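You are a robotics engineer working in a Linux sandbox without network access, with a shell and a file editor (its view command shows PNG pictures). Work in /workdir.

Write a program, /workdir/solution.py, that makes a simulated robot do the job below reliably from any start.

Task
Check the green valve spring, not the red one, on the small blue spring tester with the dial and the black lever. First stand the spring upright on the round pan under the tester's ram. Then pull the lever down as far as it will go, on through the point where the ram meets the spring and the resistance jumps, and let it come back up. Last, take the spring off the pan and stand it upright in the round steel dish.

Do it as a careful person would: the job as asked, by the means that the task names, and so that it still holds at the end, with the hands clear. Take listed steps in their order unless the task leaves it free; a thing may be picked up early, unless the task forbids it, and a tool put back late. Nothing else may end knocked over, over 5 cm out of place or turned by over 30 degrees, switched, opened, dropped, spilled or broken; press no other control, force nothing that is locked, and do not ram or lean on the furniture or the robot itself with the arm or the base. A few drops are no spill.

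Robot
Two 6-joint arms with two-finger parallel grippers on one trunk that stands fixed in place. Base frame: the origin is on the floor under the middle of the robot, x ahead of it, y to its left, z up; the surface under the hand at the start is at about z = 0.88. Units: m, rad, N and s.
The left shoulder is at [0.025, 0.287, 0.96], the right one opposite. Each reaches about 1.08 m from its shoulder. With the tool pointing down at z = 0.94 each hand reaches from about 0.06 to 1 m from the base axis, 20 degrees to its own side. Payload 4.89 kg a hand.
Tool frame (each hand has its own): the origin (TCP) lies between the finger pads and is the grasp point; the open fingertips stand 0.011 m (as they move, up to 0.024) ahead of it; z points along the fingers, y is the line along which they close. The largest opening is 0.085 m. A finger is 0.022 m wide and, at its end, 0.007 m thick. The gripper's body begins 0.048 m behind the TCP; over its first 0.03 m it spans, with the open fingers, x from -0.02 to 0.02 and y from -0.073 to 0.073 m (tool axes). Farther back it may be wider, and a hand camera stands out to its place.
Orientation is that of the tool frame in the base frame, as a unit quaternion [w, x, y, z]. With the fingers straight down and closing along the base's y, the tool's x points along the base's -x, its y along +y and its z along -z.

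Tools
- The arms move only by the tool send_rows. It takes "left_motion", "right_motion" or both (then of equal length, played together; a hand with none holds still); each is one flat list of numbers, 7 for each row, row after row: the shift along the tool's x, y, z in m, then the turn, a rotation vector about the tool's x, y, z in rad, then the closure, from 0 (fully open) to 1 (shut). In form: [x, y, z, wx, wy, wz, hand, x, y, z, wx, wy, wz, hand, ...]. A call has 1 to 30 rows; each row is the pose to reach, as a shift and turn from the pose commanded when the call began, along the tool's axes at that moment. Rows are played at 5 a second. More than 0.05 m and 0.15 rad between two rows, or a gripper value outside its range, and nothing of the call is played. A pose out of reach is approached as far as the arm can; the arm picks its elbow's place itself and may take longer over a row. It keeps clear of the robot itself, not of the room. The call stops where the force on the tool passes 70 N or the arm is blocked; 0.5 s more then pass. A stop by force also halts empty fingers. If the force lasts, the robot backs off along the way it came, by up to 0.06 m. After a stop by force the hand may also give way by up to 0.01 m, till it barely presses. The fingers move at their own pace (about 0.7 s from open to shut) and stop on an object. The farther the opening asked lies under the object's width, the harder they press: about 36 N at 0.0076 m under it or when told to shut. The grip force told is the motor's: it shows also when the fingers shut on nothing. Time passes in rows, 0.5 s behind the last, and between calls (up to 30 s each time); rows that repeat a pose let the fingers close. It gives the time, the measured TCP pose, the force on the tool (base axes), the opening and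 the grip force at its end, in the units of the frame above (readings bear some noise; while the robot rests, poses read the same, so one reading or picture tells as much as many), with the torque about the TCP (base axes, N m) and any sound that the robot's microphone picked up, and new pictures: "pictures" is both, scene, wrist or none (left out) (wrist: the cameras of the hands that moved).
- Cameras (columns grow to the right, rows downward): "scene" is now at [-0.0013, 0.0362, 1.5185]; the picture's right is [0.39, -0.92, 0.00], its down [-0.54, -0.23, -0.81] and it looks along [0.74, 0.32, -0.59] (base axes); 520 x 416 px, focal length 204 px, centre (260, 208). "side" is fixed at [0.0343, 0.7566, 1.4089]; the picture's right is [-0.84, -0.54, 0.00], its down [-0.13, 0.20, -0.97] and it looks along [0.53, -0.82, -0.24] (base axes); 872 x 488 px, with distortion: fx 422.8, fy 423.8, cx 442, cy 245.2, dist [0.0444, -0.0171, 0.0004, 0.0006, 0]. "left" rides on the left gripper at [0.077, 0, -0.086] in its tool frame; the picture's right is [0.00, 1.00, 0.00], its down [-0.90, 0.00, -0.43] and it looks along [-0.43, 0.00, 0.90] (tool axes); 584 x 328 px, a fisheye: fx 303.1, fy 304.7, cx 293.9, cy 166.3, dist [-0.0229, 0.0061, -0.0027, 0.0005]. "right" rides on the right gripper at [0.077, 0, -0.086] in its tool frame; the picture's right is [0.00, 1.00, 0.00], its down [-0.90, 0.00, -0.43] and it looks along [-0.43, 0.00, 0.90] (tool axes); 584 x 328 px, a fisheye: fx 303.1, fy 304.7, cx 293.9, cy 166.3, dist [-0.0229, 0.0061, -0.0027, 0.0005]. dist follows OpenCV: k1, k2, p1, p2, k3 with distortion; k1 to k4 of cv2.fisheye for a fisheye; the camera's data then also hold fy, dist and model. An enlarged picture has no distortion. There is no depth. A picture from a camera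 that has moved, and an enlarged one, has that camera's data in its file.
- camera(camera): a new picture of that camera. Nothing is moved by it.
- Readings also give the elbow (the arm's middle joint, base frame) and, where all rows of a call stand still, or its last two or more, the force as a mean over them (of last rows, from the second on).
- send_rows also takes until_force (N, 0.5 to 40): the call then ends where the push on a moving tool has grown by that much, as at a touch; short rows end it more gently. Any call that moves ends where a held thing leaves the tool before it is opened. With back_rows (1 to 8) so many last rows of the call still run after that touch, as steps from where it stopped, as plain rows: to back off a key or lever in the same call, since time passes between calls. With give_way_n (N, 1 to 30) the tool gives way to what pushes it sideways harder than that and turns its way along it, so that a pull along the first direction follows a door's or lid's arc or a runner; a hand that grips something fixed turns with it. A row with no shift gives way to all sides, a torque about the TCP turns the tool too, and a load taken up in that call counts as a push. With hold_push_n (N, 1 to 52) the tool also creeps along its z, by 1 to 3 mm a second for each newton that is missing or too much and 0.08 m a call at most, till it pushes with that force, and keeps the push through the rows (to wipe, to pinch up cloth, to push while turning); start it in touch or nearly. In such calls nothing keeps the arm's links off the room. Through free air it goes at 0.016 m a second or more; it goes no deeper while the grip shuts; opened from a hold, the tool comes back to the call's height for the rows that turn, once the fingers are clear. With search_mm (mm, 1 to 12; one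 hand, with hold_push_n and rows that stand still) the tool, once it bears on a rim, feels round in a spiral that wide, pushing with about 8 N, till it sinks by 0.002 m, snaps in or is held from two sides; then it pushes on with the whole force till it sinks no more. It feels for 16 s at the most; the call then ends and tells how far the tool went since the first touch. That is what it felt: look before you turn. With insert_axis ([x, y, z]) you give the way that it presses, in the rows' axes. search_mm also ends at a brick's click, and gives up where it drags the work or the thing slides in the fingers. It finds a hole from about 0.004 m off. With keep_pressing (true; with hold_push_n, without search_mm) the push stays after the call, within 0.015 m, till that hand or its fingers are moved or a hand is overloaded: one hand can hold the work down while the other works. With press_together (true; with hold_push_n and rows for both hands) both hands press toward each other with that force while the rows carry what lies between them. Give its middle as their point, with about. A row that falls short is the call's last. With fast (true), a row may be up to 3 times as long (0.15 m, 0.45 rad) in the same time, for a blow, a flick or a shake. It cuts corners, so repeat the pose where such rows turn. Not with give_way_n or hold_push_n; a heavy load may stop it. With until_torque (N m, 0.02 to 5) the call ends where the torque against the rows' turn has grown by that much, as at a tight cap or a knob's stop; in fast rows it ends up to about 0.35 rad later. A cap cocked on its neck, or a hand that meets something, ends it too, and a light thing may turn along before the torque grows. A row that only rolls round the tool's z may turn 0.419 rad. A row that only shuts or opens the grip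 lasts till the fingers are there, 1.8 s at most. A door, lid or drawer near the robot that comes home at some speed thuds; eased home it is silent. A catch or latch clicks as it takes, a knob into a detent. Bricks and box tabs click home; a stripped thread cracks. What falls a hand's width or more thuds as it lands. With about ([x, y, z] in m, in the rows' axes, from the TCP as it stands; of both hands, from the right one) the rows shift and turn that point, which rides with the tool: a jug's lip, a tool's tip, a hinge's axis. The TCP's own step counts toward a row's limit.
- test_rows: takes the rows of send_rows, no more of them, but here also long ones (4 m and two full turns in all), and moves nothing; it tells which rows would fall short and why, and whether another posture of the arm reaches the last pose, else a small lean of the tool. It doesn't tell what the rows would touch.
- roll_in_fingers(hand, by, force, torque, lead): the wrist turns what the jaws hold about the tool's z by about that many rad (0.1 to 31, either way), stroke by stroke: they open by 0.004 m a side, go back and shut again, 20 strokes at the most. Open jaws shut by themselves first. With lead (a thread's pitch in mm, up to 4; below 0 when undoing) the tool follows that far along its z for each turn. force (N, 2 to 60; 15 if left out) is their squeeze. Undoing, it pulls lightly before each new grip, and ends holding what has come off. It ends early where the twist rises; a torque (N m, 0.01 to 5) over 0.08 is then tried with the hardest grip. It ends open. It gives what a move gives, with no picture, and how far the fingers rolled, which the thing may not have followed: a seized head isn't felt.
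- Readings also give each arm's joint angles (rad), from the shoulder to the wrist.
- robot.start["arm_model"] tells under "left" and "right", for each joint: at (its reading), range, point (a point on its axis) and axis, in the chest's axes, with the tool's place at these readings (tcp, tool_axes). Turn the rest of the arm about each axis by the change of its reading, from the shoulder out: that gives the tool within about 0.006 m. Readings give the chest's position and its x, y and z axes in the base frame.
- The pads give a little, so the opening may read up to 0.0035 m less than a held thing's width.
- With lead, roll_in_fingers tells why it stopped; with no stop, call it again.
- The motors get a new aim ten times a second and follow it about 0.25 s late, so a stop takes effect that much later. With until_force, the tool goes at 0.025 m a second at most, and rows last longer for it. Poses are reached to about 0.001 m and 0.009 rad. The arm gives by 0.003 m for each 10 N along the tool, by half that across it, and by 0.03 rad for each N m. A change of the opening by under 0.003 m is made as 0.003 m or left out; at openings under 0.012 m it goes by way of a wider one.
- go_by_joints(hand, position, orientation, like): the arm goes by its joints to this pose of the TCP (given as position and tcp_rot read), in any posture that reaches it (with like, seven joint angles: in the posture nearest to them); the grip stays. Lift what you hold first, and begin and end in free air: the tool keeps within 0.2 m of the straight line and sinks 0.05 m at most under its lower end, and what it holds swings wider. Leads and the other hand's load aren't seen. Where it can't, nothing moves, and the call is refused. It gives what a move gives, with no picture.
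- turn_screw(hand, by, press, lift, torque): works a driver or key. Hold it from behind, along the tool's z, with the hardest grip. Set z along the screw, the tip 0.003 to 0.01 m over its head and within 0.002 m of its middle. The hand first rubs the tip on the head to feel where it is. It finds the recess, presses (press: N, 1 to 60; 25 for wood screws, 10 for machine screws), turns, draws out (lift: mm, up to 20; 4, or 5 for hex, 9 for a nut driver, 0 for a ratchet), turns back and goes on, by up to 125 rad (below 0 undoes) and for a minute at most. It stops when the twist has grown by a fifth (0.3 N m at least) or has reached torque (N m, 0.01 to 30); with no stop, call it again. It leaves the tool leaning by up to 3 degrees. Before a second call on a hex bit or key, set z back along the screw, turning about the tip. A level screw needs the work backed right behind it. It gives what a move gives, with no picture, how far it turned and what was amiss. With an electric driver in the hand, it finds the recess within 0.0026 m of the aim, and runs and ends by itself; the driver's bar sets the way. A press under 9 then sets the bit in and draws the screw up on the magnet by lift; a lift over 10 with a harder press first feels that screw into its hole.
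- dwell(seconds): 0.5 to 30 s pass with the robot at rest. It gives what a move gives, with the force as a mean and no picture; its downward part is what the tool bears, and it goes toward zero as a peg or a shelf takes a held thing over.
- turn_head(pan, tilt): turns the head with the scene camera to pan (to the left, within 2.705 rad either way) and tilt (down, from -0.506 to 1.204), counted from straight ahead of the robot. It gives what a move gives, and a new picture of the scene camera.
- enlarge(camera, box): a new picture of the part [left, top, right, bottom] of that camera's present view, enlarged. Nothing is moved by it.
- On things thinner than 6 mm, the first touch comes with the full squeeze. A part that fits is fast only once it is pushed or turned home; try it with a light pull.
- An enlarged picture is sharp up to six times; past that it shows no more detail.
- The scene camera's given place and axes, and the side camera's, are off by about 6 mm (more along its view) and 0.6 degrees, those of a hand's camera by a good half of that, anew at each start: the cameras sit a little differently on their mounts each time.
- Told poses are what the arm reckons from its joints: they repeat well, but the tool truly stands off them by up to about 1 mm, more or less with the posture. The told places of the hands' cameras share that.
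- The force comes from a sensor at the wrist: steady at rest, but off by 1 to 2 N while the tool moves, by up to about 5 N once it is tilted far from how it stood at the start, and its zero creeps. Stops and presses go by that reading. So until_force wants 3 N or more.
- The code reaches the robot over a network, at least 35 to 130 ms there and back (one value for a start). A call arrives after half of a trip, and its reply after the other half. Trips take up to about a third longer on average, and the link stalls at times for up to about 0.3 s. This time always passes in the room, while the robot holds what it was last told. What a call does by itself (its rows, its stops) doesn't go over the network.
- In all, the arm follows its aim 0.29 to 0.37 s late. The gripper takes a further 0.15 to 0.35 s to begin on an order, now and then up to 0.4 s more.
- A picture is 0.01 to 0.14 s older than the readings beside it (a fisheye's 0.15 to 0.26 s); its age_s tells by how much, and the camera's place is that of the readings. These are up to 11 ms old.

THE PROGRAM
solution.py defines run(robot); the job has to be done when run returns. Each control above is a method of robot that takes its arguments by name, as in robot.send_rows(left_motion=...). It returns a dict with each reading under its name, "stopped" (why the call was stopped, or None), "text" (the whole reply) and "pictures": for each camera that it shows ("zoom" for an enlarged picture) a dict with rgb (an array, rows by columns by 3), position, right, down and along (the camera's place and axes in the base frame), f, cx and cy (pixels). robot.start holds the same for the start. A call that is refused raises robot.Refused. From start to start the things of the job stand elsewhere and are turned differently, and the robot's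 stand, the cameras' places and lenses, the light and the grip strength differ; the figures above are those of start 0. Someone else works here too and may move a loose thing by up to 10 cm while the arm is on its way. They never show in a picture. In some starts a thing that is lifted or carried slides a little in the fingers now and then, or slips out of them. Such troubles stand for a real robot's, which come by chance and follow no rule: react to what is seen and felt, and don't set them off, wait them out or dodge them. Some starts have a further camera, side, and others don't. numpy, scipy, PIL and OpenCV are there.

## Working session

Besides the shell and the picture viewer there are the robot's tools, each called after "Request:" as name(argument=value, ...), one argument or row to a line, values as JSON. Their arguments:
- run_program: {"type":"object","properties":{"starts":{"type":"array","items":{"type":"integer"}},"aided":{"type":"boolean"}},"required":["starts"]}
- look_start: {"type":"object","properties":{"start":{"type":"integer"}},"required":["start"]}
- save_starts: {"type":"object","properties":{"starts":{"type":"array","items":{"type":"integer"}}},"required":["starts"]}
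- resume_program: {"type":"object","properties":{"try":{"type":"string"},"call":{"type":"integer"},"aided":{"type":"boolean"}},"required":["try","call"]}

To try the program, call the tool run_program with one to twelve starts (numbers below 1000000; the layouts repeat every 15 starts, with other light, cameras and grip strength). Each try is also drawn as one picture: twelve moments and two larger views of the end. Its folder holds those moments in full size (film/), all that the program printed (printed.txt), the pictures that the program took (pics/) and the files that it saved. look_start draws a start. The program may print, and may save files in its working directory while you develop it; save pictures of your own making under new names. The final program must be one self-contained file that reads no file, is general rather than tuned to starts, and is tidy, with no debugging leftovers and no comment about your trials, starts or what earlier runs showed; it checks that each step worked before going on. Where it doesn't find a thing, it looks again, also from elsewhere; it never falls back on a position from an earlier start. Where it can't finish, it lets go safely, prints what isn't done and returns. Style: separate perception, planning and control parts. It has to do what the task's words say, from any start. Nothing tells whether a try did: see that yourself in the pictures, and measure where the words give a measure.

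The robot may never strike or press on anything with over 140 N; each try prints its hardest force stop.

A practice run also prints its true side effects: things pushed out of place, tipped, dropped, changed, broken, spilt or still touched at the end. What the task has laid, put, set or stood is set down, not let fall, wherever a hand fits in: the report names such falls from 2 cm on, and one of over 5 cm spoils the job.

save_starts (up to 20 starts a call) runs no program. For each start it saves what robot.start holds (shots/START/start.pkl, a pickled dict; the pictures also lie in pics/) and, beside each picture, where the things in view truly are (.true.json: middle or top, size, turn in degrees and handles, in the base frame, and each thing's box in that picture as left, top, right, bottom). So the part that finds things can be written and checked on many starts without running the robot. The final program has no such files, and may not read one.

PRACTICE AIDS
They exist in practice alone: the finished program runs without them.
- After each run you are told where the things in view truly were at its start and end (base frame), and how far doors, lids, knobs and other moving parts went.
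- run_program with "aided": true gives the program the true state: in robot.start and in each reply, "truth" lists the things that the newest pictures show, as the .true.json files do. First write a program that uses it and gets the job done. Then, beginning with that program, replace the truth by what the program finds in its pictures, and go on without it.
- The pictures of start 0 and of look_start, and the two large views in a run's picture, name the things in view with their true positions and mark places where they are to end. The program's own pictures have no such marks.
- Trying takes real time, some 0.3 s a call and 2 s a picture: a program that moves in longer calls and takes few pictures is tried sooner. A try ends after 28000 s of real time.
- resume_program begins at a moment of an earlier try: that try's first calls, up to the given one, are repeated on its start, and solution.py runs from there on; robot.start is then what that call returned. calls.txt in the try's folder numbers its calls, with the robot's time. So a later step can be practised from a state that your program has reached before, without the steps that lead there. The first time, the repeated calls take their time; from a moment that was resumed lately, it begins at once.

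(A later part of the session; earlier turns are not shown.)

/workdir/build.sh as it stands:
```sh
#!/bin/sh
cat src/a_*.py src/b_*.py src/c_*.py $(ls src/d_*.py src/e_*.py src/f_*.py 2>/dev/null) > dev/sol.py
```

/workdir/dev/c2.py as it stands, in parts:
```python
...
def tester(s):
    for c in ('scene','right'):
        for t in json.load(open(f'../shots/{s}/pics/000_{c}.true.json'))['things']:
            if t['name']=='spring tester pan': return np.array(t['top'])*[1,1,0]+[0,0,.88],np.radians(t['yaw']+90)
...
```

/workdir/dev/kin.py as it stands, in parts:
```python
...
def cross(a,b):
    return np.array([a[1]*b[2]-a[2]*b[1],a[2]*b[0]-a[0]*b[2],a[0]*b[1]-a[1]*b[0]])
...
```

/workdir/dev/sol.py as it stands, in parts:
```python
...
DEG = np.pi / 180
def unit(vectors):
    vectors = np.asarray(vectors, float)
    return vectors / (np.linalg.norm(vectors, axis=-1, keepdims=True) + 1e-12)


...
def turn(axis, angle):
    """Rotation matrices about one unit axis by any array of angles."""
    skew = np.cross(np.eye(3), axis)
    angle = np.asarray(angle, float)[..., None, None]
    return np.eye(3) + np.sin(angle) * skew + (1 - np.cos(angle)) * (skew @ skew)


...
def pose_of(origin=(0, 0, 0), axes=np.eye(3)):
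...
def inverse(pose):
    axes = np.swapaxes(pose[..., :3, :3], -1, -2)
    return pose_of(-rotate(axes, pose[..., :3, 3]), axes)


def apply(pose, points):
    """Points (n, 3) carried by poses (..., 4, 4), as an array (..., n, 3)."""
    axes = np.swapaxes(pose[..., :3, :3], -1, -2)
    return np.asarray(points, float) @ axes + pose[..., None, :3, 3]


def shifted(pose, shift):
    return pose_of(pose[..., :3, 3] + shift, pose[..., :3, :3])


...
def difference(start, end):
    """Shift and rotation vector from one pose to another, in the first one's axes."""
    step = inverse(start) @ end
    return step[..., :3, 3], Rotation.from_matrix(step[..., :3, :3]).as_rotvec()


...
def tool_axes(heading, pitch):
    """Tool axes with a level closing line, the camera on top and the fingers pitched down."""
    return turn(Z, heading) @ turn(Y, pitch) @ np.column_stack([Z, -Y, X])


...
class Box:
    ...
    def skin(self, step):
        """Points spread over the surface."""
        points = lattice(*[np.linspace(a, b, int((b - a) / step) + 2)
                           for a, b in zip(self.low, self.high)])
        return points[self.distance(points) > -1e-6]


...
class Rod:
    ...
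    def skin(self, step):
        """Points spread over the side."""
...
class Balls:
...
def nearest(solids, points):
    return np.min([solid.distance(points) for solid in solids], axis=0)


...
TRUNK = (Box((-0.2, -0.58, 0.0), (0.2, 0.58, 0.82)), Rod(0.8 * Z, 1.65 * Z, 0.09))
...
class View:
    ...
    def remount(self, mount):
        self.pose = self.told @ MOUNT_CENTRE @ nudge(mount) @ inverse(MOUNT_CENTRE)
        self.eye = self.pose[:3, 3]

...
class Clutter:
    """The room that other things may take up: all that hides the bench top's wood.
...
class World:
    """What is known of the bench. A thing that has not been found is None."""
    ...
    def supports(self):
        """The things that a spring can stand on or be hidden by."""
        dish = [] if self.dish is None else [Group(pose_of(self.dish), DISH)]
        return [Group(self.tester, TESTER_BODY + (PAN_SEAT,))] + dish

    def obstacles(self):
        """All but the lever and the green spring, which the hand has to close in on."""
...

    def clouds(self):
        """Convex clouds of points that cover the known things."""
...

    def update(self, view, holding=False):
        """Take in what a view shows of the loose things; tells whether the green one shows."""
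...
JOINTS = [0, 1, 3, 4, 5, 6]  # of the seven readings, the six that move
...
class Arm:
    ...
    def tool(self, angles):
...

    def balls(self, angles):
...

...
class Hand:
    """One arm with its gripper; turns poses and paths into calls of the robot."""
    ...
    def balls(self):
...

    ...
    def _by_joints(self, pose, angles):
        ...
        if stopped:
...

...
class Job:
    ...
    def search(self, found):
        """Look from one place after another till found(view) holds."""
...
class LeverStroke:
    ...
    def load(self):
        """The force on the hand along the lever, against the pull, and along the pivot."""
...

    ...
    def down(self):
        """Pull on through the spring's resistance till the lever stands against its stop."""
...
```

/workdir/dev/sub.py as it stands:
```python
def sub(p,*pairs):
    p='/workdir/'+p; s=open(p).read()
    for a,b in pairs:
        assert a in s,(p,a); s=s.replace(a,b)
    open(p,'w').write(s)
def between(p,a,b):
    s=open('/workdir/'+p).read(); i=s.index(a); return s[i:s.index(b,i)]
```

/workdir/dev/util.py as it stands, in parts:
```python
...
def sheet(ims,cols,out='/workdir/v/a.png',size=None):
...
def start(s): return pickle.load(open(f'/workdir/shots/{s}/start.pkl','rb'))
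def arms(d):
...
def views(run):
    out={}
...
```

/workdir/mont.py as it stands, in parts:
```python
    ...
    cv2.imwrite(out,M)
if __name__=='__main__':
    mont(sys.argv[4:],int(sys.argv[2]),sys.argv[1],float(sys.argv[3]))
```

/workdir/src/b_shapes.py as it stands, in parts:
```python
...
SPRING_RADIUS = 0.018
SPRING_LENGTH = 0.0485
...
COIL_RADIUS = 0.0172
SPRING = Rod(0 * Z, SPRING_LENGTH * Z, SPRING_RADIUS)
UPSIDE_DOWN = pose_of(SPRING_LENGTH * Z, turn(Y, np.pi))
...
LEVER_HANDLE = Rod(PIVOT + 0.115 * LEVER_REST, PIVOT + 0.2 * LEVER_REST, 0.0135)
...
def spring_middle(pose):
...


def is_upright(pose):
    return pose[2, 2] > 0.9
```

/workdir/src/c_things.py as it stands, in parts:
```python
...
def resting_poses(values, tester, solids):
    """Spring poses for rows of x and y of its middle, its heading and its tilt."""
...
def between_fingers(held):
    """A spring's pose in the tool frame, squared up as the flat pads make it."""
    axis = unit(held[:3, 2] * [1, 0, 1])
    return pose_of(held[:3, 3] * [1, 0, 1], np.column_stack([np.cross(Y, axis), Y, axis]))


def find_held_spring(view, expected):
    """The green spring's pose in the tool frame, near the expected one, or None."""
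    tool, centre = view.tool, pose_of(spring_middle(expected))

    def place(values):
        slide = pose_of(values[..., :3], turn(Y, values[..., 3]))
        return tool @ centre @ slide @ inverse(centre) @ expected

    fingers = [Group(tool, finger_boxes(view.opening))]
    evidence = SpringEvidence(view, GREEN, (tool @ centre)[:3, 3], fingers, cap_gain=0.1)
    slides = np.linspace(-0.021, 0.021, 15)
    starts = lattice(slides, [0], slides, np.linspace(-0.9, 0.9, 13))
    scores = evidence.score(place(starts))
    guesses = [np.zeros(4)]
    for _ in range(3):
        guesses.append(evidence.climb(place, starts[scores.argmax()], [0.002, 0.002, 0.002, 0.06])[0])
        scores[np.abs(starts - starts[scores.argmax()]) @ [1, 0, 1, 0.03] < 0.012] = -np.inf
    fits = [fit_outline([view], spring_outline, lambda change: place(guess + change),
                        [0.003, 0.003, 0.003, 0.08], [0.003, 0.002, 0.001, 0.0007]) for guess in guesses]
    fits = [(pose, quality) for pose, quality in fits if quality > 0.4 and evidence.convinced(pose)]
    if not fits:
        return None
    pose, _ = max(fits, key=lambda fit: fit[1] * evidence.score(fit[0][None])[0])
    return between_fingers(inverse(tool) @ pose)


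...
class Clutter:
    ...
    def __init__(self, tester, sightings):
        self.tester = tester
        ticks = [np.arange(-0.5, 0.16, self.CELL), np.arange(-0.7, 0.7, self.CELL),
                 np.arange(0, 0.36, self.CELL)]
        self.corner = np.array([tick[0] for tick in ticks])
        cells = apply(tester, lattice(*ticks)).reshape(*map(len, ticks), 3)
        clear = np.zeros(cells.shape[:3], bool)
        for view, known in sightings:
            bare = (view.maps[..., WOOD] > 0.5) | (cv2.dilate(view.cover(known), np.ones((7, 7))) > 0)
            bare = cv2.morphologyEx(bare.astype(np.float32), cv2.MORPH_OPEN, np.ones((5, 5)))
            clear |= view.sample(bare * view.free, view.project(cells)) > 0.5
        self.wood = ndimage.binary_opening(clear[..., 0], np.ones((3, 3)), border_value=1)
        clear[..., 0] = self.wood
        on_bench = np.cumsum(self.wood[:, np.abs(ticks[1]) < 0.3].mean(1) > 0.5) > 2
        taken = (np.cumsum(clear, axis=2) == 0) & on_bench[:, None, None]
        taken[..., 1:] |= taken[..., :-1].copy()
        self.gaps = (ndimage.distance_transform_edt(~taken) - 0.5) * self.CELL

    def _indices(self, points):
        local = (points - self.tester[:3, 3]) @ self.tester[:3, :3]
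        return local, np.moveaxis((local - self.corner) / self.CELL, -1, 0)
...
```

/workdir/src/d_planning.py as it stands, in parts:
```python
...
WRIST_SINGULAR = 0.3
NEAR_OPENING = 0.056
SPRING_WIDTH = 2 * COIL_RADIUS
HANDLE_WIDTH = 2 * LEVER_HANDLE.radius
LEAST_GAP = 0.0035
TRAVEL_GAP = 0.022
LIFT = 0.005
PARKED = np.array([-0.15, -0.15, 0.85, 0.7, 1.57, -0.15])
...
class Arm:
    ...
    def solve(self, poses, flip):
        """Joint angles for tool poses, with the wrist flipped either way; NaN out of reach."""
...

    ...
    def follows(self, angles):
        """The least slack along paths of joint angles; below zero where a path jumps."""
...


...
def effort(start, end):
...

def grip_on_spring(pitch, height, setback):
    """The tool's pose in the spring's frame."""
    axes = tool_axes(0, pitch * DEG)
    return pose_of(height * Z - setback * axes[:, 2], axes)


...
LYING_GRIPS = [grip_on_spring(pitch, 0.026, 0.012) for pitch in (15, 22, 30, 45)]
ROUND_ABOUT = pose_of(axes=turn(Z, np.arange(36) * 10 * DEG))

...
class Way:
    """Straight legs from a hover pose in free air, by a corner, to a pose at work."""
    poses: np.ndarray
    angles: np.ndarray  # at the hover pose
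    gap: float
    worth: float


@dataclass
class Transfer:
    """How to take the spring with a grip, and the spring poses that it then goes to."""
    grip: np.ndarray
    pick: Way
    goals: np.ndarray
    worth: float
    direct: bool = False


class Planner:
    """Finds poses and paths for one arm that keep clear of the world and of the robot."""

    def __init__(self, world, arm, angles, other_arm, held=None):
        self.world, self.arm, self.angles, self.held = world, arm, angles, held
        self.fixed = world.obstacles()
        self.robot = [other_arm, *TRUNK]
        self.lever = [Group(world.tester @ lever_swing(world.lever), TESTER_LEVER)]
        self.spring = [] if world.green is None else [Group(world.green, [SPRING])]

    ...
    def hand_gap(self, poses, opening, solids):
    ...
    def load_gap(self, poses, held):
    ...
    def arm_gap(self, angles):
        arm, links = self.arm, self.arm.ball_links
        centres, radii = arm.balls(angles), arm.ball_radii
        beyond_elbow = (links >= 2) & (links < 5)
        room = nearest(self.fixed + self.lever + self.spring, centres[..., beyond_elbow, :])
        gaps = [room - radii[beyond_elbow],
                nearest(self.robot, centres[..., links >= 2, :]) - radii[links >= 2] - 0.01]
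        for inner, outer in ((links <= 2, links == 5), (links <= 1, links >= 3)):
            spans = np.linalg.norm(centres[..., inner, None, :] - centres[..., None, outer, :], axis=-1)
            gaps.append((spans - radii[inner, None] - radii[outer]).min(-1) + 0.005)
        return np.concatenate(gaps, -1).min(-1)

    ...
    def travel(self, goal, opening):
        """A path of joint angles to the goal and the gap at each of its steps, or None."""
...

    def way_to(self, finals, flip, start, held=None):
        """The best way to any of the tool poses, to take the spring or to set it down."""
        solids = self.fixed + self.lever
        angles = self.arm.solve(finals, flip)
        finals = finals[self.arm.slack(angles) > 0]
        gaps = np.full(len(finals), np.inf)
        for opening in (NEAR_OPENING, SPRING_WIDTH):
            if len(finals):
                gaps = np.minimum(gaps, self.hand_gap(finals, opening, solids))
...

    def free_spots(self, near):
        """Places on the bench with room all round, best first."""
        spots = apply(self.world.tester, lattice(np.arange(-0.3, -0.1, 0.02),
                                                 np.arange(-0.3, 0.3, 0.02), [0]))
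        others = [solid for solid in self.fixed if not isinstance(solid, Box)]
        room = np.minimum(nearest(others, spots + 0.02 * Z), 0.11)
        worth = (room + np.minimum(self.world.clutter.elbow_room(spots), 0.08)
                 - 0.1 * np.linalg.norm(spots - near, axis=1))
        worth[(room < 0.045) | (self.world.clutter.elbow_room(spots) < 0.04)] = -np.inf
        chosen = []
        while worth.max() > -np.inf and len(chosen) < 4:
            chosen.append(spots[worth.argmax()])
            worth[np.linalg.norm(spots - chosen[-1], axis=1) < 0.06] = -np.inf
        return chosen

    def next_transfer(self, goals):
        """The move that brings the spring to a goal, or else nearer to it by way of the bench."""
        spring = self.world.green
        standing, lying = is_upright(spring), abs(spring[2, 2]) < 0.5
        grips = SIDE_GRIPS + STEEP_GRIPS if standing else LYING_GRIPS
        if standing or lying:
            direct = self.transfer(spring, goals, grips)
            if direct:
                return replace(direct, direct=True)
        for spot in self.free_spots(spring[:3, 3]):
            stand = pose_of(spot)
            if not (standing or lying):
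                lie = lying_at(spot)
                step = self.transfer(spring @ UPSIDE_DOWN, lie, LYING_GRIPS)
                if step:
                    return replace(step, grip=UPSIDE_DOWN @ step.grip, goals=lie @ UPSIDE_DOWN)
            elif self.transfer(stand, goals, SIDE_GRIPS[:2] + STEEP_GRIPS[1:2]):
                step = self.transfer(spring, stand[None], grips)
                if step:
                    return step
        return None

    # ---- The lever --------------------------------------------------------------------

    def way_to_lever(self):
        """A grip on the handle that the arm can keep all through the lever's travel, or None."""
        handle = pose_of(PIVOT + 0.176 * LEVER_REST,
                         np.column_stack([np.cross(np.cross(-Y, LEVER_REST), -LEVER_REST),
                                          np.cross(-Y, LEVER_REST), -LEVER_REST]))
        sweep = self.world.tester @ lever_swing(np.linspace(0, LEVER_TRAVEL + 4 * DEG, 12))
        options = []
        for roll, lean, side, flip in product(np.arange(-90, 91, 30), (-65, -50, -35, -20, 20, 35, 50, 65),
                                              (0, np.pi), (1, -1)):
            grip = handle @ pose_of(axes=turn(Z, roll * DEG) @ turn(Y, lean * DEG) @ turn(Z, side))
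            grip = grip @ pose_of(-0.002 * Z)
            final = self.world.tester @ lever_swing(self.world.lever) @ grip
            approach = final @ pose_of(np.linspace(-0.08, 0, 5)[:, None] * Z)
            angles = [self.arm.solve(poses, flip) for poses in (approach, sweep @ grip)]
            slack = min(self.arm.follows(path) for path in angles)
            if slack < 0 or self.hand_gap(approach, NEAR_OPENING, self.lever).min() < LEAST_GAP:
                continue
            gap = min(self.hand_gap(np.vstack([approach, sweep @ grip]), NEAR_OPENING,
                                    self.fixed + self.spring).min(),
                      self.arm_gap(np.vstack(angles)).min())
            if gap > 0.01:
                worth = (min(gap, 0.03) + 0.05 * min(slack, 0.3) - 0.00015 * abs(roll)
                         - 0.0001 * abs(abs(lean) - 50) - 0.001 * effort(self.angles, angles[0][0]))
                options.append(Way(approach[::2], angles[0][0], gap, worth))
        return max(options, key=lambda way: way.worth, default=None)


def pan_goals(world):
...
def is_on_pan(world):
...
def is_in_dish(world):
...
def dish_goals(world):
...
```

Request:
resume_program(
  try="011_start7",
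  call=24,
)

```text
start 7: the program ran to its end; ended at 52 s after 8 calls; force stops 0; side effects: spring tester lever was not taken as far as it goes; picture: runs/012_start7/film.png
truly, at the start (base frame, m): valve spring middle [0.637, -0.174, 0.897], turned 166.0 degrees; spring tester pan top [0.755, -0.1, 0.965], turned -90.0 degrees; spring tester lever middle [0.696, -0.146, 1.235], turned to -0.0 degrees (shut 0.0, open 75.0); parts dish top [0.564, 0.023, 0.894], turned 31.0 degrees
truly, at the end (base frame, m): valve spring middle [0.637, -0.174, 0.897], turned 166.0 degrees; spring tester pan top [0.755, -0.1, 0.965], turned -90.0 degrees; spring tester lever middle [0.696, -0.146, 1.235], turned to -0.0 degrees (shut 0.0, open 75.0); parts dish top [0.564, 0.023, 0.894], turned 31.0 degrees; first spring retainer middle [0.637, -0.174, 0.923], slid to -0.0 (shut 0.0, open 0.016); second spring retainer middle [0.59, -0.247, 0.923], slid to -0.0 (shut 0.0, open 0.016); valve spring middle [0.59, -0.247, 0.897], turned -90.0 degrees; steel parts dish middle [0.564, 0.023, 0.901], turned 31.0 degrees; spring tester ram middle [0.755, -0.1, 1.09], slid to 0.0 (shut 0.0, open 0.04); wheel bearing middle [0.58, -0.52, 0.897], turned -90.0 degrees; spark test button middle [0.745, 0.245, 0.955], slid to -0.0 (shut 0.0, open 0.004); spare spark plug middle [0.591, 0.27, 0.888], turned -90.0 degrees
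truly, parts that move: spring tester lever turns from 0 (shut) to 75 (open) degrees: -0 at the start, -0 to -0 on the way, -0 at the end; spring tester ram slides from 0 (shut) to 40 (open) mm: 0 at the start, 0 to 0 on the way, 0 at the end; first spring retainer slides from 0 (shut) to 16 (open) mm: -0 at the start, -0 to -0 on the way, -0 at the end; second spring retainer slides from 0 (shut) to 16 (open) mm: -0 at the start, -0 to -0 on the way, -0 at the end; spark test button slides from 0 (shut) to 4 (open) mm: -0 at the start, -0 to -0 on the way, -0 at the end; bearing heater lid turns from 0 (shut) to 100 (open) degrees: -0 at the start, -0 to -0 on the way, -0 at the end
[ 0.63  0.49  1.94  2.92  2.65 -2.12] 3 0.5 every row is in reach
[ 0.63  0.49  1.94  2.92  2.65 -2.12] 3 -0.5 right hand would fall short: row 2, 3, 4, 5, 6, 7, 8, 9, 10, 11, 12, 13, 14, 15, 16, 17, 18, 19, 20 (row 2: the arm would meet the robot's body; short by 0.005 m and 0.035 rad; no clear posture reaches the last pose from here; it does with the tool turned by [0.175, 0.0, 0.192] rad about the base axes)
[ 0.63  0.49  1.94  2.92  2.65 -2.12] 4 0.4 right hand would fall short: row 1, 2, 3, 4, 5, 6, 7, 8, 9, 10, 11, 12, 13, 14, 15, 16, 17, 18, 19, 20 (row 1: the arm would meet the robot's body; short by 0.006 m and 0.017 rad; no clear posture reaches the last pose from here; it does with the tool turned by [0.017, 0.0, 0.262] rad about the base axes)
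[ 0.63  0.49  1.94  2.92  2.65 -2.12] 4 -0.6 every row is in reach
[ 0.63  0.49  1.94  2.92  2.65 -2.12] 5 1.5 right hand would fall short: row 3, 4, 5, 6, 7, 8, 9, 10, 11, 12, 13, 14, 15, 16, 17, 18, 19, 20 (row 3: the arm would meet the robot's body; short by 0.0 m and 0.105 rad; another posture of the arm reaches the last pose)
[ 0.63  0.49  1.94  2.92  2.65 -2.12] 5 -1.0 right hand would fall short: row 2, 3, 4, 5, 6, 7, 8, 9, 10, 11, 12, 13, 14, 15, 16, 17, 18, 19, 20 (row 2: the arm would meet the robot's body; short by 0.001 m and 0.087 rad; another posture of the arm reaches the last pose)
[ 0.63  0.49  1.94  2.92  2.65 -2.12] 2 0.4 every row is in reach
```

```bash
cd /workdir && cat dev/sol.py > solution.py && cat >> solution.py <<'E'

import pickle, re
def run(robot):
    st = dict(robot.start); h = Hand(robot, 'right', st); out = []; rng = np.random.default_rng(1)
    for q0 in ([-0.3, 0.1, 1.2, 1.0, 1.5, 0.], [-0.3, 0.1, 1.2, 1.0, -1.5, 0.]):
        q0 = np.array(q0); h._by_joints(h.arm.tool(q0), q0); q = h.angles
        for k in range(220):
            g = np.array([rng.uniform(-.8, .6), rng.uniform(-.3, .6), rng.uniform(1., 2.6), rng.uniform(-1.1, 4.2), np.sign(q0[4]) * rng.uniform(1.2, 2.95), rng.uniform(-3, 3)])
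            mid = q + .6 * (g - q); path = np.vstack([np.linspace(q, mid, 9)[1:], np.linspace(mid, g, 23)[1:]])
            sh, sp = difference(np.eye(4), inverse(h.pose) @ h.arm.tool(path))
            try: t = robot.test_rows(right_motion=np.column_stack([sh, sp, np.zeros(len(sh))]).ravel().tolist())['text']
            except robot.Refused as e: t = 'refused ' + str(e)
            out.append((path, t))
    pickle.dump((out, st['left_joint angles']), open('probe.pkl', 'wb'))
E
```

```text
(no output)
```

Request:
run_program(
  starts=[7],
  aided=true,
)

```text
start 7: the program ran to its end; ended at 36 s after 442 calls; force stops 0; side effects: spring tester lever was not taken as far as it goes; picture: runs/013_start7/film.png
truly, at the start (base frame, m): valve spring middle [0.637, -0.174, 0.897], turned 166.0 degrees; spring tester pan top [0.755, -0.1, 0.965], turned -90.0 degrees; spring tester lever middle [0.696, -0.146, 1.235], turned to -0.0 degrees (shut 0.0, open 75.0); parts dish top [0.564, 0.023, 0.894], turned 31.0 degrees
truly, at the end (base frame, m): valve spring middle [0.637, -0.174, 0.897], turned 166.0 degrees; spring tester pan top [0.755, -0.1, 0.965], turned -90.0 degrees; spring tester lever middle [0.696, -0.146, 1.235], turned to -0.0 degrees (shut 0.0, open 75.0); parts dish top [0.564, 0.023, 0.894], turned 31.0 degrees
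truly, parts that move: spring tester lever turns from 0 (shut) to 75 (open) degrees: -0 at the start, -0 to -0 on the way, -0 at the end; second spring retainer slides from 0 (shut) to 16 (open) mm: -0 at the start, -0 to -0 on the way, -0 at the end; bearing heater lid turns from 0 (shut) to 100 (open) degrees: -0 at the start, -0 to -0 on the way, -0 at the end; first spring retainer slides from 0 (shut) to 16 (open) mm: -0 at the start, -0 to -0 on the way, -0 at the end; bearing heater switch turns from 0 (shut) to 90 (open) degrees: 0 at the start, 0 to 0 on the way, 0 at the end; spring tester ram slides from 0 (shut) to 40 (open) mm: 0 at the start, 0 to 0 on the way, 0 at the end
```

```bash
cd /workdir/dev && cat > s1.py <<'E'
from util import *
import re
out,ql=pickle.load(open(glob.glob('/workdir/runs/013*/probe.pkl')[0],'rb')); A=arms(start(7)); arm=A['right']; L=arm.ball_links; R=arm.ball_radii
other=Balls(A['left'].balls(np.array(ql)[JOINTS]),A['left'].ball_radii)
def gaps(q):
    c=arm.balls(q); g=[(nearest([other],c[L>=2])-R[L>=2]).min(),(nearest(TRUNK,c[L>=2])-R[L>=2]).min()]
    for i,o in((L==2,L==5),(L<=1,L>=3),(L==3,L==5)):
        g.append((np.linalg.norm(c[i][:,None]-c[o],axis=-1)-R[i,None]-R[o]).min())
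    return np.array(g)*1e3
from collections import Counter
C=Counter(); rows=[]; ok=[]
for p,t in out:
    m=re.search(r'\(row (\d+): ([^;]*)',t); C[m.group(2) if m else t[:40]]+=1
    if m and 'body' in m.group(2): k=int(m.group(1))-1; rows.append((p[k],gaps(p[k]),gaps(p[max(k-1,0)])))
    elif 'every' in t: ok.append(np.min([gaps(q) for q in p],0))
print(C); rows.sort(key=lambda r:-r[1][:4].min())
for q,g,g0 in rows[:25]: print(q.round(2),g.round(0),g0.round(0))
print(np.percentile([r[1][:4].min() for r in rows],[0,10,50,90,100]),np.percentile(ok,[0,5,20],axis=0).round(0))
print(gaps(np.array([0.63,0.49,1.94,2.92,2.65,-2.12])))
E
python3 s1.py
```

```text
Counter({'every row is in reach': 311, "the arm would meet the robot's body": 112, 'joint 6 at its end (1 is at the shoulder)': 8, 'joint 3 at its end (1 is at the shoulder)': 6, 'joint 5 at its end (1 is at the shoulder)': 1, "the arm can't take that pose from this posture": 1, 'the arm would meet the other arm': 1})
[ 0.13 -0.24  1.81  3.86  1.56 -2.18] [166. 150.  92. 201.  43.] [166. 148.  92. 205.  43.]
[-0.03  0.05  2.04  0.1  -2.01 -2.93] [327. 143.  62. 182.  37.] [326. 144.  63. 187.  38.]
[-0.63  0.12  1.07  3.59 -1.31 -1.53] [312. 232.  42.  42.  43.] [306. 231.  41.  41.  43.]
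[-0.71  0.14  2.39  3.39 -1.24 -2.45] [331. 203.  60.  39.  43.] [330. 211.  64.  49.  43.]
[ 0.45  0.34  2.17 -0.26 -2.03 -2.53] [284.  38.  61. 123.  37.] [284.  55.  61. 130.  37.]
[-0.78  0.16  2.14  2.89  2.42  2.27] [341. 271.  28. 197.  25.] [340. 269.  29. 200.  25.]
[ 0.23 -0.18  2.1   2.77  2.55  0.79] [173. 155.  28. 205.  19.] [173. 152.  29. 209.  20.]
[ 0.57 -0.06  2.32  2.07  2.57  0.75] [258. 125.  27. 149.  19.] [250. 132.  28. 155.  20.]
[ 0.11  0.48  1.71  2.42  2.56 -2.06] [251. 203.  26. 255.  19.] [253. 204.  29. 256.  20.]
[ 0.33  0.44  1.56  2.51  2.58 -1.9 ] [219. 144.  26. 265.  18.] [222. 146.  28. 264.  19.]
[-0.04 -0.12  1.51  0.5  -2.6   1.74] [230. 128.  26. 269.  18.] [232. 128.  27. 268.  19.]
[-0.65  0.24  1.98  0.08 -2.46 -1.81] [337. 226.  26. 202.  23.] [336. 242.  28. 208.  24.]
[-0.4  -0.22  1.36  1.12 -2.57  2.24] [324. 106.  24. 255.  19.] [324. 108.  26. 255.  20.]
[-0.62 -0.08  2.41  2.53  2.56 -2.36] [323. 156.  23. 123.  19.] [323. 157.  26. 130.  20.]
[-0.37  0.46  1.37  2.29  2.56  1.2 ] [319. 307.  23. 260.  19.] [318. 304.  25. 259.  20.]
[ 0.11  0.42  1.39  2.16  2.58 -2.24] [259. 189.  23. 258.  18.] [260. 190.  26. 257.  19.]
[ 0.37  0.35  1.9   2.9   2.57 -2.29] [218. 128.  23. 245.  19.] [219. 130.  26. 246.  19.]
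[ 0.43  0.19  2.19  0.02 -2.58 -1.08] [292. 119.  23. 142.  18.] [286. 120.  25. 150.  19.]
[-0.39 -0.18  1.84  1.98  2.66  0.48] [356. 114.  23. 239.  16.] [355. 116.  24. 240.  17.]
[ 0.25 -0.12  1.41  2.78 -2.16  1.89] [140. 148.  23. 210.  34.] [142. 146.  29. 217.  34.]
[-0.12  0.45  1.73  0.71 -2.56 -1.33] [278. 249.  22. 261.  19.] [278. 248.  24. 261.  20.]
[-0.15  0.4   1.98  1.83  2.66 -1.72] [282. 241.  22. 219.  16.] [282. 240.  24. 222.  17.]
[ 0.01  0.5   1.37  2.09 -2.66 -0.61] [260. 232.  22. 256.  13.] [261. 232.  23. 256.  15.]
[-0.64 -0.21  2.29  1.09 -2.58 -1.32] [331. 115.  21. 173.  18.] [331. 117.  23. 179.  19.]
[ 0.19  0.2   1.67  3.71  2.68 -1.64] [165. 140.  21. 228.  15.] [167. 141.  23. 232.  16.]
[-69.5602 -39.8834  -6.4375  25.4403  91.6717] [[-49. -37. -40. -12. -45.]
 [ 79.  64. -13.  24.  -9.]
 [194. 114.  15. 103.  22.]]
[252.2818  84.5229  18.678  239.0794  11.6336]
```

```bash
cd /workdir/dev && cat >> util.py <<'E'
def run_world(run,upto=10**6):
    V=views(run); last=[v for n,v in V.items() if n<=upto]; T=last[-1].d['tester']; mounts={v.camera:v.d['mount'] for v in last}
    S=[V[min(V)+1]]+[v for n,v in V.items() if v.d['wide'] and n<=18 ]
    w=World(T)
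    for v in S: v.remount(mounts[v.camera]); w.update(v)
    w.clutter=Clutter(T,[(v,w.clouds()) for v in S]); return w,V
E
cat > c3.py <<'E'
from util import *
ims=[]
for s in (6,3,5,7):
    w,V=run_world(f'011_start{s}'); c=w.clutter; h=(c.gaps<0).sum(2)
    im=cv2.applyColorMap(np.clip(h*14,0,255).astype(np.uint8),cv2.COLORMAP_INFERNO)[::-1,::-1]; im=cv2.resize(im,None,fx=5,fy=5,interpolation=0)
    def dot_(p,col,r):
        l=(apply(inverse(w.tester),[p])[0]-c.corner)/.01; cv2.circle(im,(int((139.5-l[1])*5),int((65.5-l[0])*5)),r,col,2)
    dot_(w.tester[:3,3],(255,0,0),20); dot_(w.dish,(200,200,200),37); dot_(w.green[:3,3],(0,255,0),9)
    for r in w.reds: dot_(r[:3,3],(0,0,255),9)
    ims+=[im,cv2.resize(V[15].rgb[...,::-1],(700,393))[30:360]]
sheet(ims,2)
E
python3 c3.py
```

```text
(no output)
```

View /workdir/v/a.png

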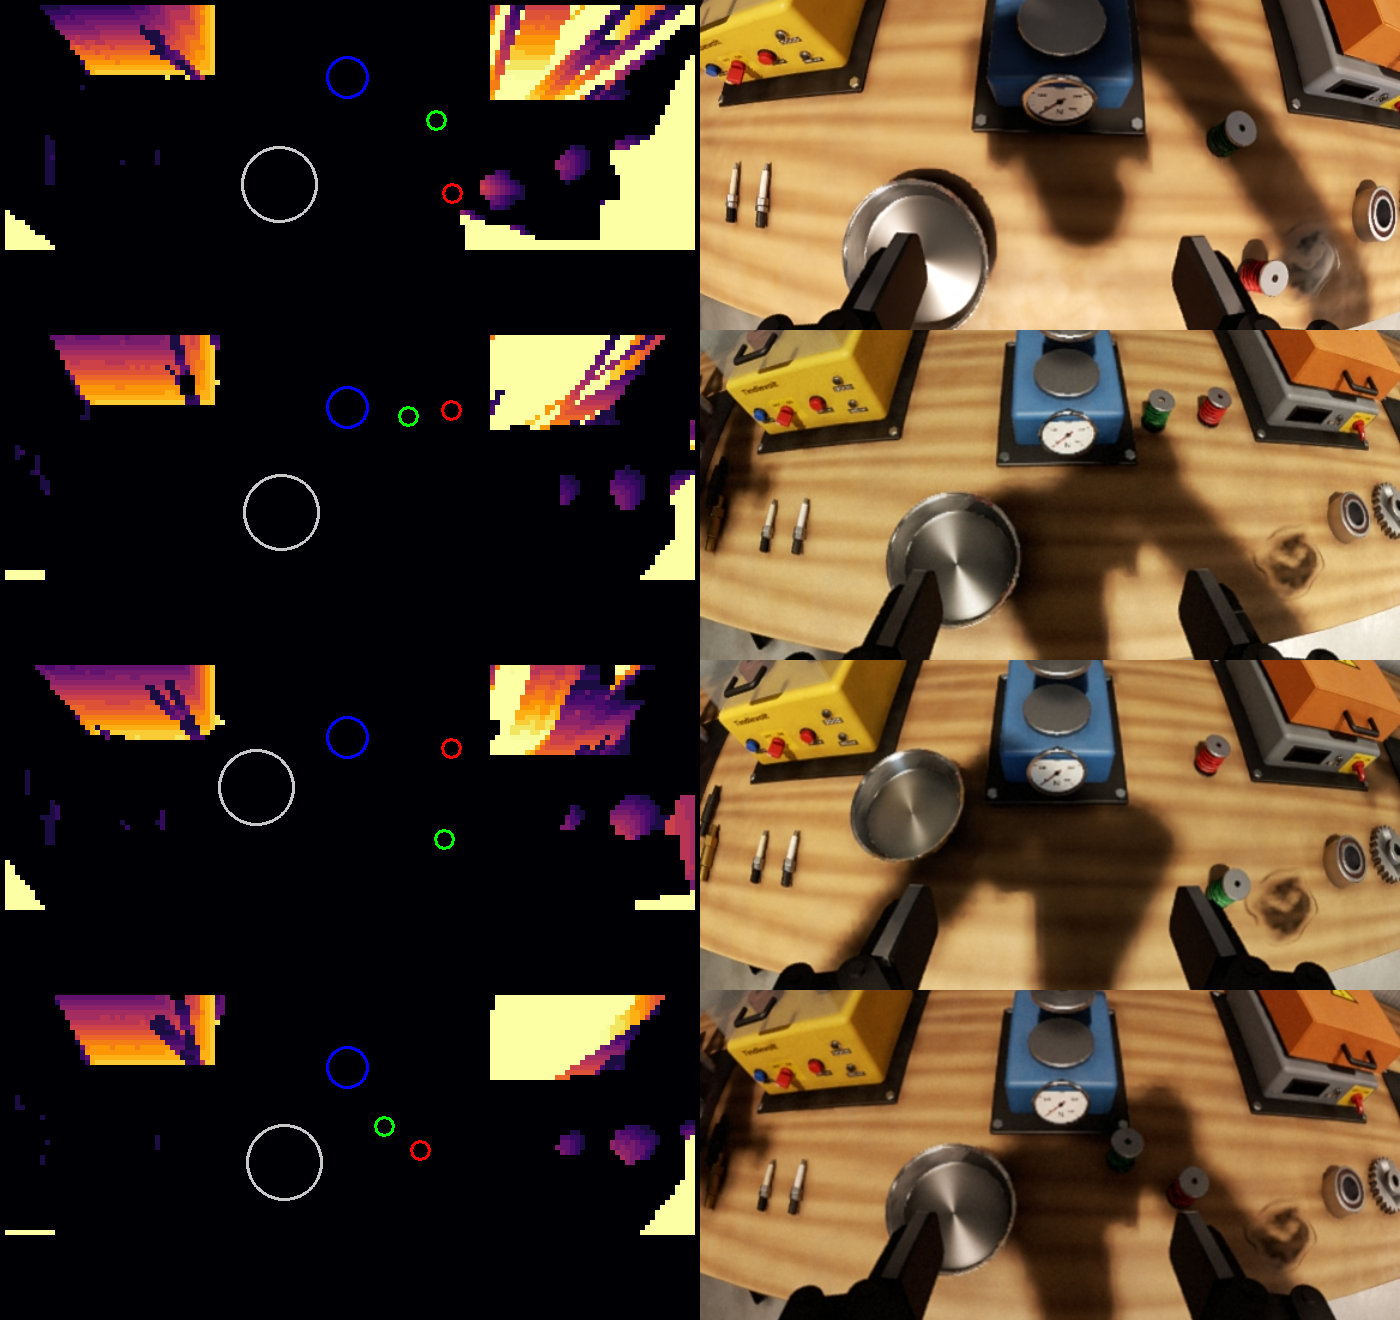

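```bash
cd /workdir/dev && python3 - <<'E'
from sub import *
P='src/d_planning.py'
sub(P,
('''NEAR_OPENING = 0.056
SPRING_WIDTH = 2 * COIL_RADIUS
HANDLE_WIDTH = 2 * LEVER_HANDLE.radius
''','''HANDLE_WIDTH = 2 * LEVER_HANDLE.radius
HANDLE_OPENING = 0.056
PLAYS = (0.022, 0.01)  # how much wider than the spring the fingers open: as a rule, and if cramped
'''),
('''radii[links >= 2] - 0.01]
        for inner, outer in ((links <= 2, links == 5), (links <= 1, links >= 3)):''','''radii[links >= 2] - 0.03]
        for inner, outer, spare in ((links <= 2, links == 5, 0.018), (links <= 1, links >= 3, 0.033)):'''),
("radii[outer]).min(-1) + 0.005)","radii[outer]).min(-1) - spare)"),
(between(P,'def grip_on_spring','ROUND_ABOUT ='),'''def grip_on_spring(pitch, height, setback, roll=0):
    """The tool's pose in the spring's frame."""
    axes = tool_axes(0, pitch * DEG) @ turn(Z, roll * DEG)
    return pose_of(height * Z - setback * axes[:, 2], axes)


def grip_width(held):
    return SPRING_LENGTH if is_held_by_ends(held) else 2 * COIL_RADIUS


def lying_at(spot, headings=np.arange(12) * 30 * DEG):
    """Poses of a spring that lies on a spot of the bench."""
    axes = turn(Z, headings) @ turn(Y, np.pi / 2)
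    return pose_of(spot + SPRING_RADIUS * Z - axes[:, :, 2] * SPRING_LENGTH / 2, axes)


STANDING_GRIPS = [grip_on_spring(*values) for values in (
    (23, 0.023, 0.008), (20, 0.028, 0.008), (27, 0.022, 0.01),
    (35, 0.028, 0.006), (50, 0.028, 0.006), (65, 0.028, 0.006), (90, 0.028, 0.006))]
RIGHTING_GRIPS = [grip_on_spring(pitch, 0.025, 0.0145, roll)
                  for pitch, roll in ((21, 0), (27, 0), (35, 0), (45, 0), (48, 180), (60, 180))]
TOPPLING_GRIPS = [UPSIDE_DOWN @ grip for grip in RIGHTING_GRIPS]
SHIFTING_GRIPS = ([grip_on_spring(0, SPRING_LENGTH / 2, 0.0135, roll) for roll in (0, 90, 180, 270)]
                  + RIGHTING_GRIPS[::2] + TOPPLING_GRIPS[::2])
'''),
('''    gap: float
    worth: float


@dataclass
class Transfer:
    """How to take the spring with a grip, and the spring poses that it then goes to."""
    grip: np.ndarray
    pick: Way
    goals: np.ndarray
    worth: float
    direct: bool = False
''','''    opening: float
    worth: float


@dataclass
class Transfer:
    """How to take the spring, and the spring poses that it then goes to."""
    pick: Way
    goals: np.ndarray
    worth: float
    direct: bool = False
'''),
('''other_arm, held=None):
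        self.world, self.arm, self.angles, self.held = world, arm, angles, held
''','''other_arm, held=None, failed=()):
        self.world, self.arm, self.angles, self.held, self.failed = world, arm, angles, held, failed
'''),
(between(P,'    def way_to(self','    def free_spots'),'''    def stances(self, springs, grip, play):
        """The tool poses with that grip on any of the springs: poses, flips and gaps."""
        finals = (springs[:, None] @ ROUND_ABOUT @ grip).reshape(-1, 4, 4)
        finals = finals[(np.abs(finals[:, 2, 1]) < 0.1) & (finals[:, 2, 2] < -0.1)]
        slack = np.stack([self.arm.slack(self.arm.solve(finals, flip)) for flip in (1, -1)], -1)
        gaps = np.where(slack.max(-1) > 0, np.inf, 0)
        width = grip_width(inverse(grip))
        for opening, solid in product((width + play, width), self.fixed + self.lever):
            left = gaps > LEAST_GAP
            gaps[left] = np.minimum(gaps[left], self.hand_gap(finals[left], opening, [solid]))
        rows, sides = np.nonzero((slack > 0) & (gaps > LEAST_GAP)[:, None])
        return finals[rows], 1 - 2 * sides, gaps[rows]

    def way_to(self, stances, opening, start, held=None):
        """The best way to any of the stances, to take the spring or to set it down."""
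        finals, flips, gaps = stances
        angles = self.arm.solve(finals, flips)
        costs = 0.001 * effort(start, angles) + 0.004 * (angles[:, 4] * start[4] < 0)
        costs += 0.01 * sum(np.abs(angles - failed).max(-1) < 0.2 for failed in self.failed)
        gaps = np.minimum(gaps, self.arm_gap(angles) - 0.008)
        order = np.argsort(costs - np.minimum(gaps, 0.012))
        order = order[gaps[order] > LEAST_GAP][:10]
        if not len(order):
            return None
        finals, flips, gaps, costs = finals[order], flips[order], gaps[order], costs[order]
        back = -finals[:, None, :3, 2]
        lifts = np.array([LIFT, LIFT, 0.055])[:, None] * Z
        hovers = lifts + np.concatenate([0.08 * back + 0.03 * Z, 0.12 * back * [1, 1, 0],
                                         0.06 * back], 1)
        corners = np.stack(np.broadcast_arrays(hovers, lifts, 0 * Z), 2)
        between = np.concatenate([np.linspace(hovers, corners[:, :, 1], 8, axis=2),
                                  corners[:, :, 1:2] * [[0.7], [0.4]]], 2)
        poses = shifted(finals[:, None, None], between)
        angles = self.arm.solve(poses, flips[:, None, None])
        slack = self.arm.follows(angles)
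        angles = np.nan_to_num(angles)
        hand_gaps = self.hand_gap(poses, opening, self.fixed + self.lever)
        gaps = np.minimum(gaps[:, None], hand_gaps.min(-1))
        gaps = np.minimum(gaps, self.arm_gap(angles[:, :, ::3]).min(-1) - 0.008)
        if held is not None:
            gaps = np.minimum(gaps, self.load_gap(poses[:, :, :8], held).min(-1) * 2)
        roomy = (hand_gaps[:, :, 0] > 0.015) & (np.linalg.norm(hovers, axis=-1) > 0.08)
        worth = (np.minimum(gaps, 0.012) + 0.1 * np.minimum(gaps, 0.03)
                 + 0.01 * np.minimum(slack, 0.3) - costs[:, None])
        worth[~roomy | (slack < 0) | (gaps < LEAST_GAP)] = -np.inf
        best = np.unravel_index(worth.argmax(), worth.shape)
        if worth[best] == -np.inf:
            return None
        return Way(shifted(finals[best[0]], corners[best]), angles[best][0], opening, worth[best])

    def way_to_unload(self, goals):
        """The way to set the held spring down at a goal or, failing that, on the bench."""
        spots = self.free_spots(self.arm.tool(self.angles)[:3, 3])
        choices = [goals, *(pose_of(spot)[None] for spot in spots), *map(lying_at, spots)]
        ways = (self.way_to(self.stances(places, inverse(self.held), play),
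                            grip_width(self.held) + play, self.angles, self.held)
                for places, play in product(choices, PLAYS))
        return next(filter(None, ways), None)

    def transfer(self, spring, goals, grips, plays=PLAYS):
        """The best way to take the spring that also lets it be set down at a goal, or None."""
        options = []
        for play, grip in product(plays, grips):
            if len(options) >= (3 if play == plays[0] else 1):
                break
            held = inverse(grip)
            picks = self.stances(spring[None], grip, play)
            puts = self.stances(goals if len(picks[0]) else goals[:0], grip, plays[0])
            pick = len(puts[0]) and self.way_to(picks, grip_width(held) + play, self.angles)
            put = pick and self.way_to(puts, grip_width(held) + plays[0], pick.angles, held)
            if put:
                options.append(Transfer(pick, goals, pick.worth + put.worth))
        return max(options, key=lambda option: option.worth, default=None)

'''),
(between(P,'    def next_transfer','    # ---- The lever'),'''    def next_transfer(self, goals):
        """The move that brings the spring to a goal, or else nearer to it by way of the bench."""
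        spring = self.world.green
        standing, lying = is_upright(spring), abs(spring[2, 2]) < 0.5
        grips = STANDING_GRIPS if standing else RIGHTING_GRIPS if lying else []
        direct = self.transfer(spring, goals, grips, PLAYS[:1])
        if direct:
            return replace(direct, direct=True)
        stands = pose_of(np.reshape(self.free_spots(spring[:3, 3]), (-1, 3)))
        for stand in stands:
            step = self.transfer(spring, stand[None], grips)
            if step and self.transfer(stand, goals, STANDING_GRIPS[::2], PLAYS[:1]):
                return step
        for stand in () if standing else stands:
            lies = [lie for lie in lying_at(stand[:3, 3])[::2]
                    if self.transfer(lie, stand[None], RIGHTING_GRIPS[2:3], PLAYS[:1])]
            step = lies and self.transfer(spring, np.array(lies),
                                          SHIFTING_GRIPS if lying else TOPPLING_GRIPS)
            if step:
                return step
        return None

'''),
("self.hand_gap(approach, NEAR_OPENING, self.lever)","self.hand_gap(approach, HANDLE_OPENING, self.lever)"),
("sweep @ grip]), NEAR_OPENING,","sweep @ grip]), HANDLE_OPENING,"),
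("Way(approach[::2], angles[0][0], gap, worth)","Way(approach[::2], angles[0][0], HANDLE_OPENING, worth)"),
('''                options.append(Way(approach''','''                worth -= 0.01 * sum(np.abs(angles[0][-1] - failed).max() < 0.2 for failed in self.failed)
                options.append(Way(approach'''))
sub('src/b_shapes.py',('''def is_upright(pose):''','''def is_held_by_ends(held):
    return abs(held[1, 2]) > 0.7


def is_upright(pose):'''))
sub('src/c_things.py',
(between('src/c_things.py','    axis = unit(held[:3, 2] * [1, 0, 1])','def find_held_spring'),'''    axis = unit(held[:3, 2] * (Y if is_held_by_ends(held) else X + Z))
    return pose_of(spring_middle(held) * (X + Z) - axis * SPRING_LENGTH / 2, axes_about(axis, held))


''' .replace('axes_about(axis, held)','axes') .replace("    return pose_of(spring","    side = X if is_held_by_ends(held) else Y\n    axes = np.column_stack([np.cross(side, axis), side, axis])\n    return pose_of(spring")),
('''        taken[..., 1:] |= taken[..., :-1].copy()
''','''        taken[..., 1:] |= taken[..., :-1].copy()
        machines = ndimage.binary_opening(ndimage.binary_closing(taken[..., 3], np.ones((3, 3))),
                                          np.ones((10, 10)))
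        taken[ndimage.binary_erosion(machines, np.ones((3, 3)))] = True
'''))
E
cd /workdir && ./build.sh && cd dev && cat > p3.py <<'E'
from util import *
from multiprocessing import Pool
W={}
def case(a):
    run,s,k=a; rng=np.random.default_rng(k+1000*s); w0,A=W[run]; w=replace(w0)
    name=min(A,key=lambda n:np.linalg.norm(A[n].points[0]-w.tester[:3,3])); names=[name]+[n for n in A if n!=name]
    while True:
        todish=rng.random()<.5; a=w0.dish if todish else w0.green[:3,3]
        p=a+(w.tester@[-.08,0,0,1]-[*a,1])[:3]*rng.random()+[*rng.normal(0,.06,2),0]
        st=rng.choice([0,1,1,1,2]); g=resting_poses(np.array([*p[:2],rng.uniform(0,6.28),st*np.pi/2]),w.tester,w.supports())
        pts=apply(g,np.vstack([SPRING.skin(.005)]))
        if nearest(w.obstacles(),pts).min()>-.0015 and apply(inverse(w.tester),[p])[0][0]>-.36: break
    w.green=g; goals=dish_goals(w) if todish else pan_goals(w); log=[]; t=time.time(); q=np.array([.3,.1,1.8,.2,-1.8,0])
    for i in range(4):
        for n in names:
            o=A[[m for m in A if m!=n][0]]; pl=Planner(w,A[n],q,Balls(o.balls(PARKED),o.ball_radii)); tr=pl.next_transfer(goals)
            if tr: break
        if not tr: log.append('NONE'); break
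        held=between_fingers(inverse(tr.pick.poses[-1])@w.green); log.append(n[0]+('E' if is_held_by_ends(held) else '')+'%d'%(tr.pick.opening*1e3))
        if not pl.travel(tr.pick.angles,tr.pick.opening): log.append('NOPATH'); break
        w.green=None; pl=Planner(w,A[n],tr.pick.angles,pl.robot[0],held); way=pl.way_to_unload(tr.goals)
        if not way: log.append('NOUNLOAD'); break
        r=pl.travel(way.angles,grip_width(held))
        if not r: log.append('NOPATH2'); break
        log[-1]+='x'*int(way.angles[4]*tr.pick.angles[4]<0)
        w.green=way.poses[-1]@held; q=way.angles
        if (is_in_dish(w) if todish else is_on_pan(w)): log.append('ok'); break
    return s,k,st,apply(inverse(w.tester),[spring_middle(g)])[0].round(3),int(np.arctan2(g[1,2],g[0,2])/DEG),todish,log,round(time.time()-t),g
if __name__=='__main__':
    for s in range(8): W[f'011_start{s}']=(run_world(f'011_start{s}',18)[0],arms(start(s)))
    with Pool(os.cpu_count()) as P: R=P.map(case,[(f'011_start{s}',s,k) for s in range(8) for k in range(int(sys.argv[1]))],1)
    for r in R:
        if r[6][-1]!='ok' or len(sys.argv)>2: print(*r[:-1])
    from collections import Counter
    print(Counter(len(r[6])-1 if r[6][-1]=='ok' else r[6][-1] for r in R),np.percentile([r[7] for r in R],[50,90,100]))
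    pickle.dump(R,open('/tmp/p3.pkl','wb'))
E
nproc; export OMP_NUM_THREADS=1 OPENBLAS_NUM_THREADS=1; time python3 p3.py 4 v
```

```text
2
0 0 0 [-0.072 -0.098  0.024] 0 False ['l56', 'l56', 'NOPATH2'] 8
0 1 1 [-0.063 -0.085  0.023] 152 False ['lE70', 'l56', 'ok'] 3
0 2 1 [-0.154 -0.081  0.018] -97 True ['lE70', 'l56', 'ok'] 6
0 3 0 [-0.108  0.036  0.061] 0 True ['l56', 'ok'] 2
1 0 1 [-0.153  0.128  0.032] -70 True ['r56', 'ok'] 2
1 1 0 [-0.189 -0.033  0.024] 0 False ['r56', 'ok'] 2
1 2 1 [-0.219  0.058  0.018] 1 True ['rE70', 'r56', 'ok'] 4
1 3 1 [-0.079  0.079  0.023] 78 True ['rE58', 'r56', 'ok'] 4
2 0 1 [-0.122 -0.022  0.018] 96 False ['r44', 'r56', 'ok'] 3
2 1 1 [-0.03  -0.01   0.103] 121 True ['rE70', 'r56', 'ok'] 4
2 2 0 [-0.195 -0.028  0.024] 0 False ['r56', 'ok'] 2
2 3 1 [-0.055  0.122  0.018] 51 True ['l56', 'ok'] 6
3 0 1 [-0.045 -0.052  0.088] 107 False ['rE70', 'r56', 'ok'] 3
3 1 2 [-0.038  0.095  0.024] -114 False ['r56', 'r56', 'ok'] 7
3 2 0 [-0.234  0.038  0.06 ] 0 True ['r56', 'ok'] 2
3 3 0 [-0.059  0.1    0.024] 0 False ['r56', 'r56', 'ok'] 5
4 0 1 [-0.171  0.002  0.032] 103 True ['r56', 'ok'] 2
4 1 1 [-0.157 -0.033  0.032] -148 True ['NONE'] 6
4 2 2 [-0.182 -0.171  0.024] 82 False ['r56x', 'r56', 'ok'] 3
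4 3 1 [-0.2   -0.114  0.018] -126 False ['r56', 'ok'] 1
5 0 2 [-0.139  0.087  0.024] -178 True ['l56', 'l56', 'ok'] 4
5 1 1 [-0.127  0.069  0.018] -146 True ['l44', 'l56', 'ok'] 5
5 2 1 [-0.131  0.156  0.032] 165 True ['NONE'] 9
5 3 1 [-0.097 -0.164  0.018] -114 False ['l44', 'l56', 'ok'] 6
6 0 1 [-0.172  0.144  0.032] 58 True ['NONE'] 3
6 1 1 [-0.073 -0.171  0.018] 73 False ['rE70', 'r56', 'r56', 'NOPATH'] 9
6 2 1 [-0.121 -0.032  0.018] -60 False ['NONE'] 3
6 3 1 [-0.125  0.029  0.018] 46 True ['r56', 'ok'] 2
7 0 1 [-0.159 -0.014  0.018] -35 False ['rE70', 'r56', 'ok'] 5
7 1 2 [0.027 0.051 0.094] 130 False ['NONE'] 5
7 2 0 [-0.083 -0.088  0.029] 0 False ['r56', 'r56', 'ok'] 4
7 3 0 [-0.116 -0.078  0.024] 0 False ['r56', 'r56', 'ok'] 4
Counter({2: 16, 1: 9, 'NONE': 5, 'NOPATH2': 1, 'NOPATH': 1}) [4.  6.9 9. ]
real	1m38.901s
user	2m41.358s
sys	0m0.626s
```

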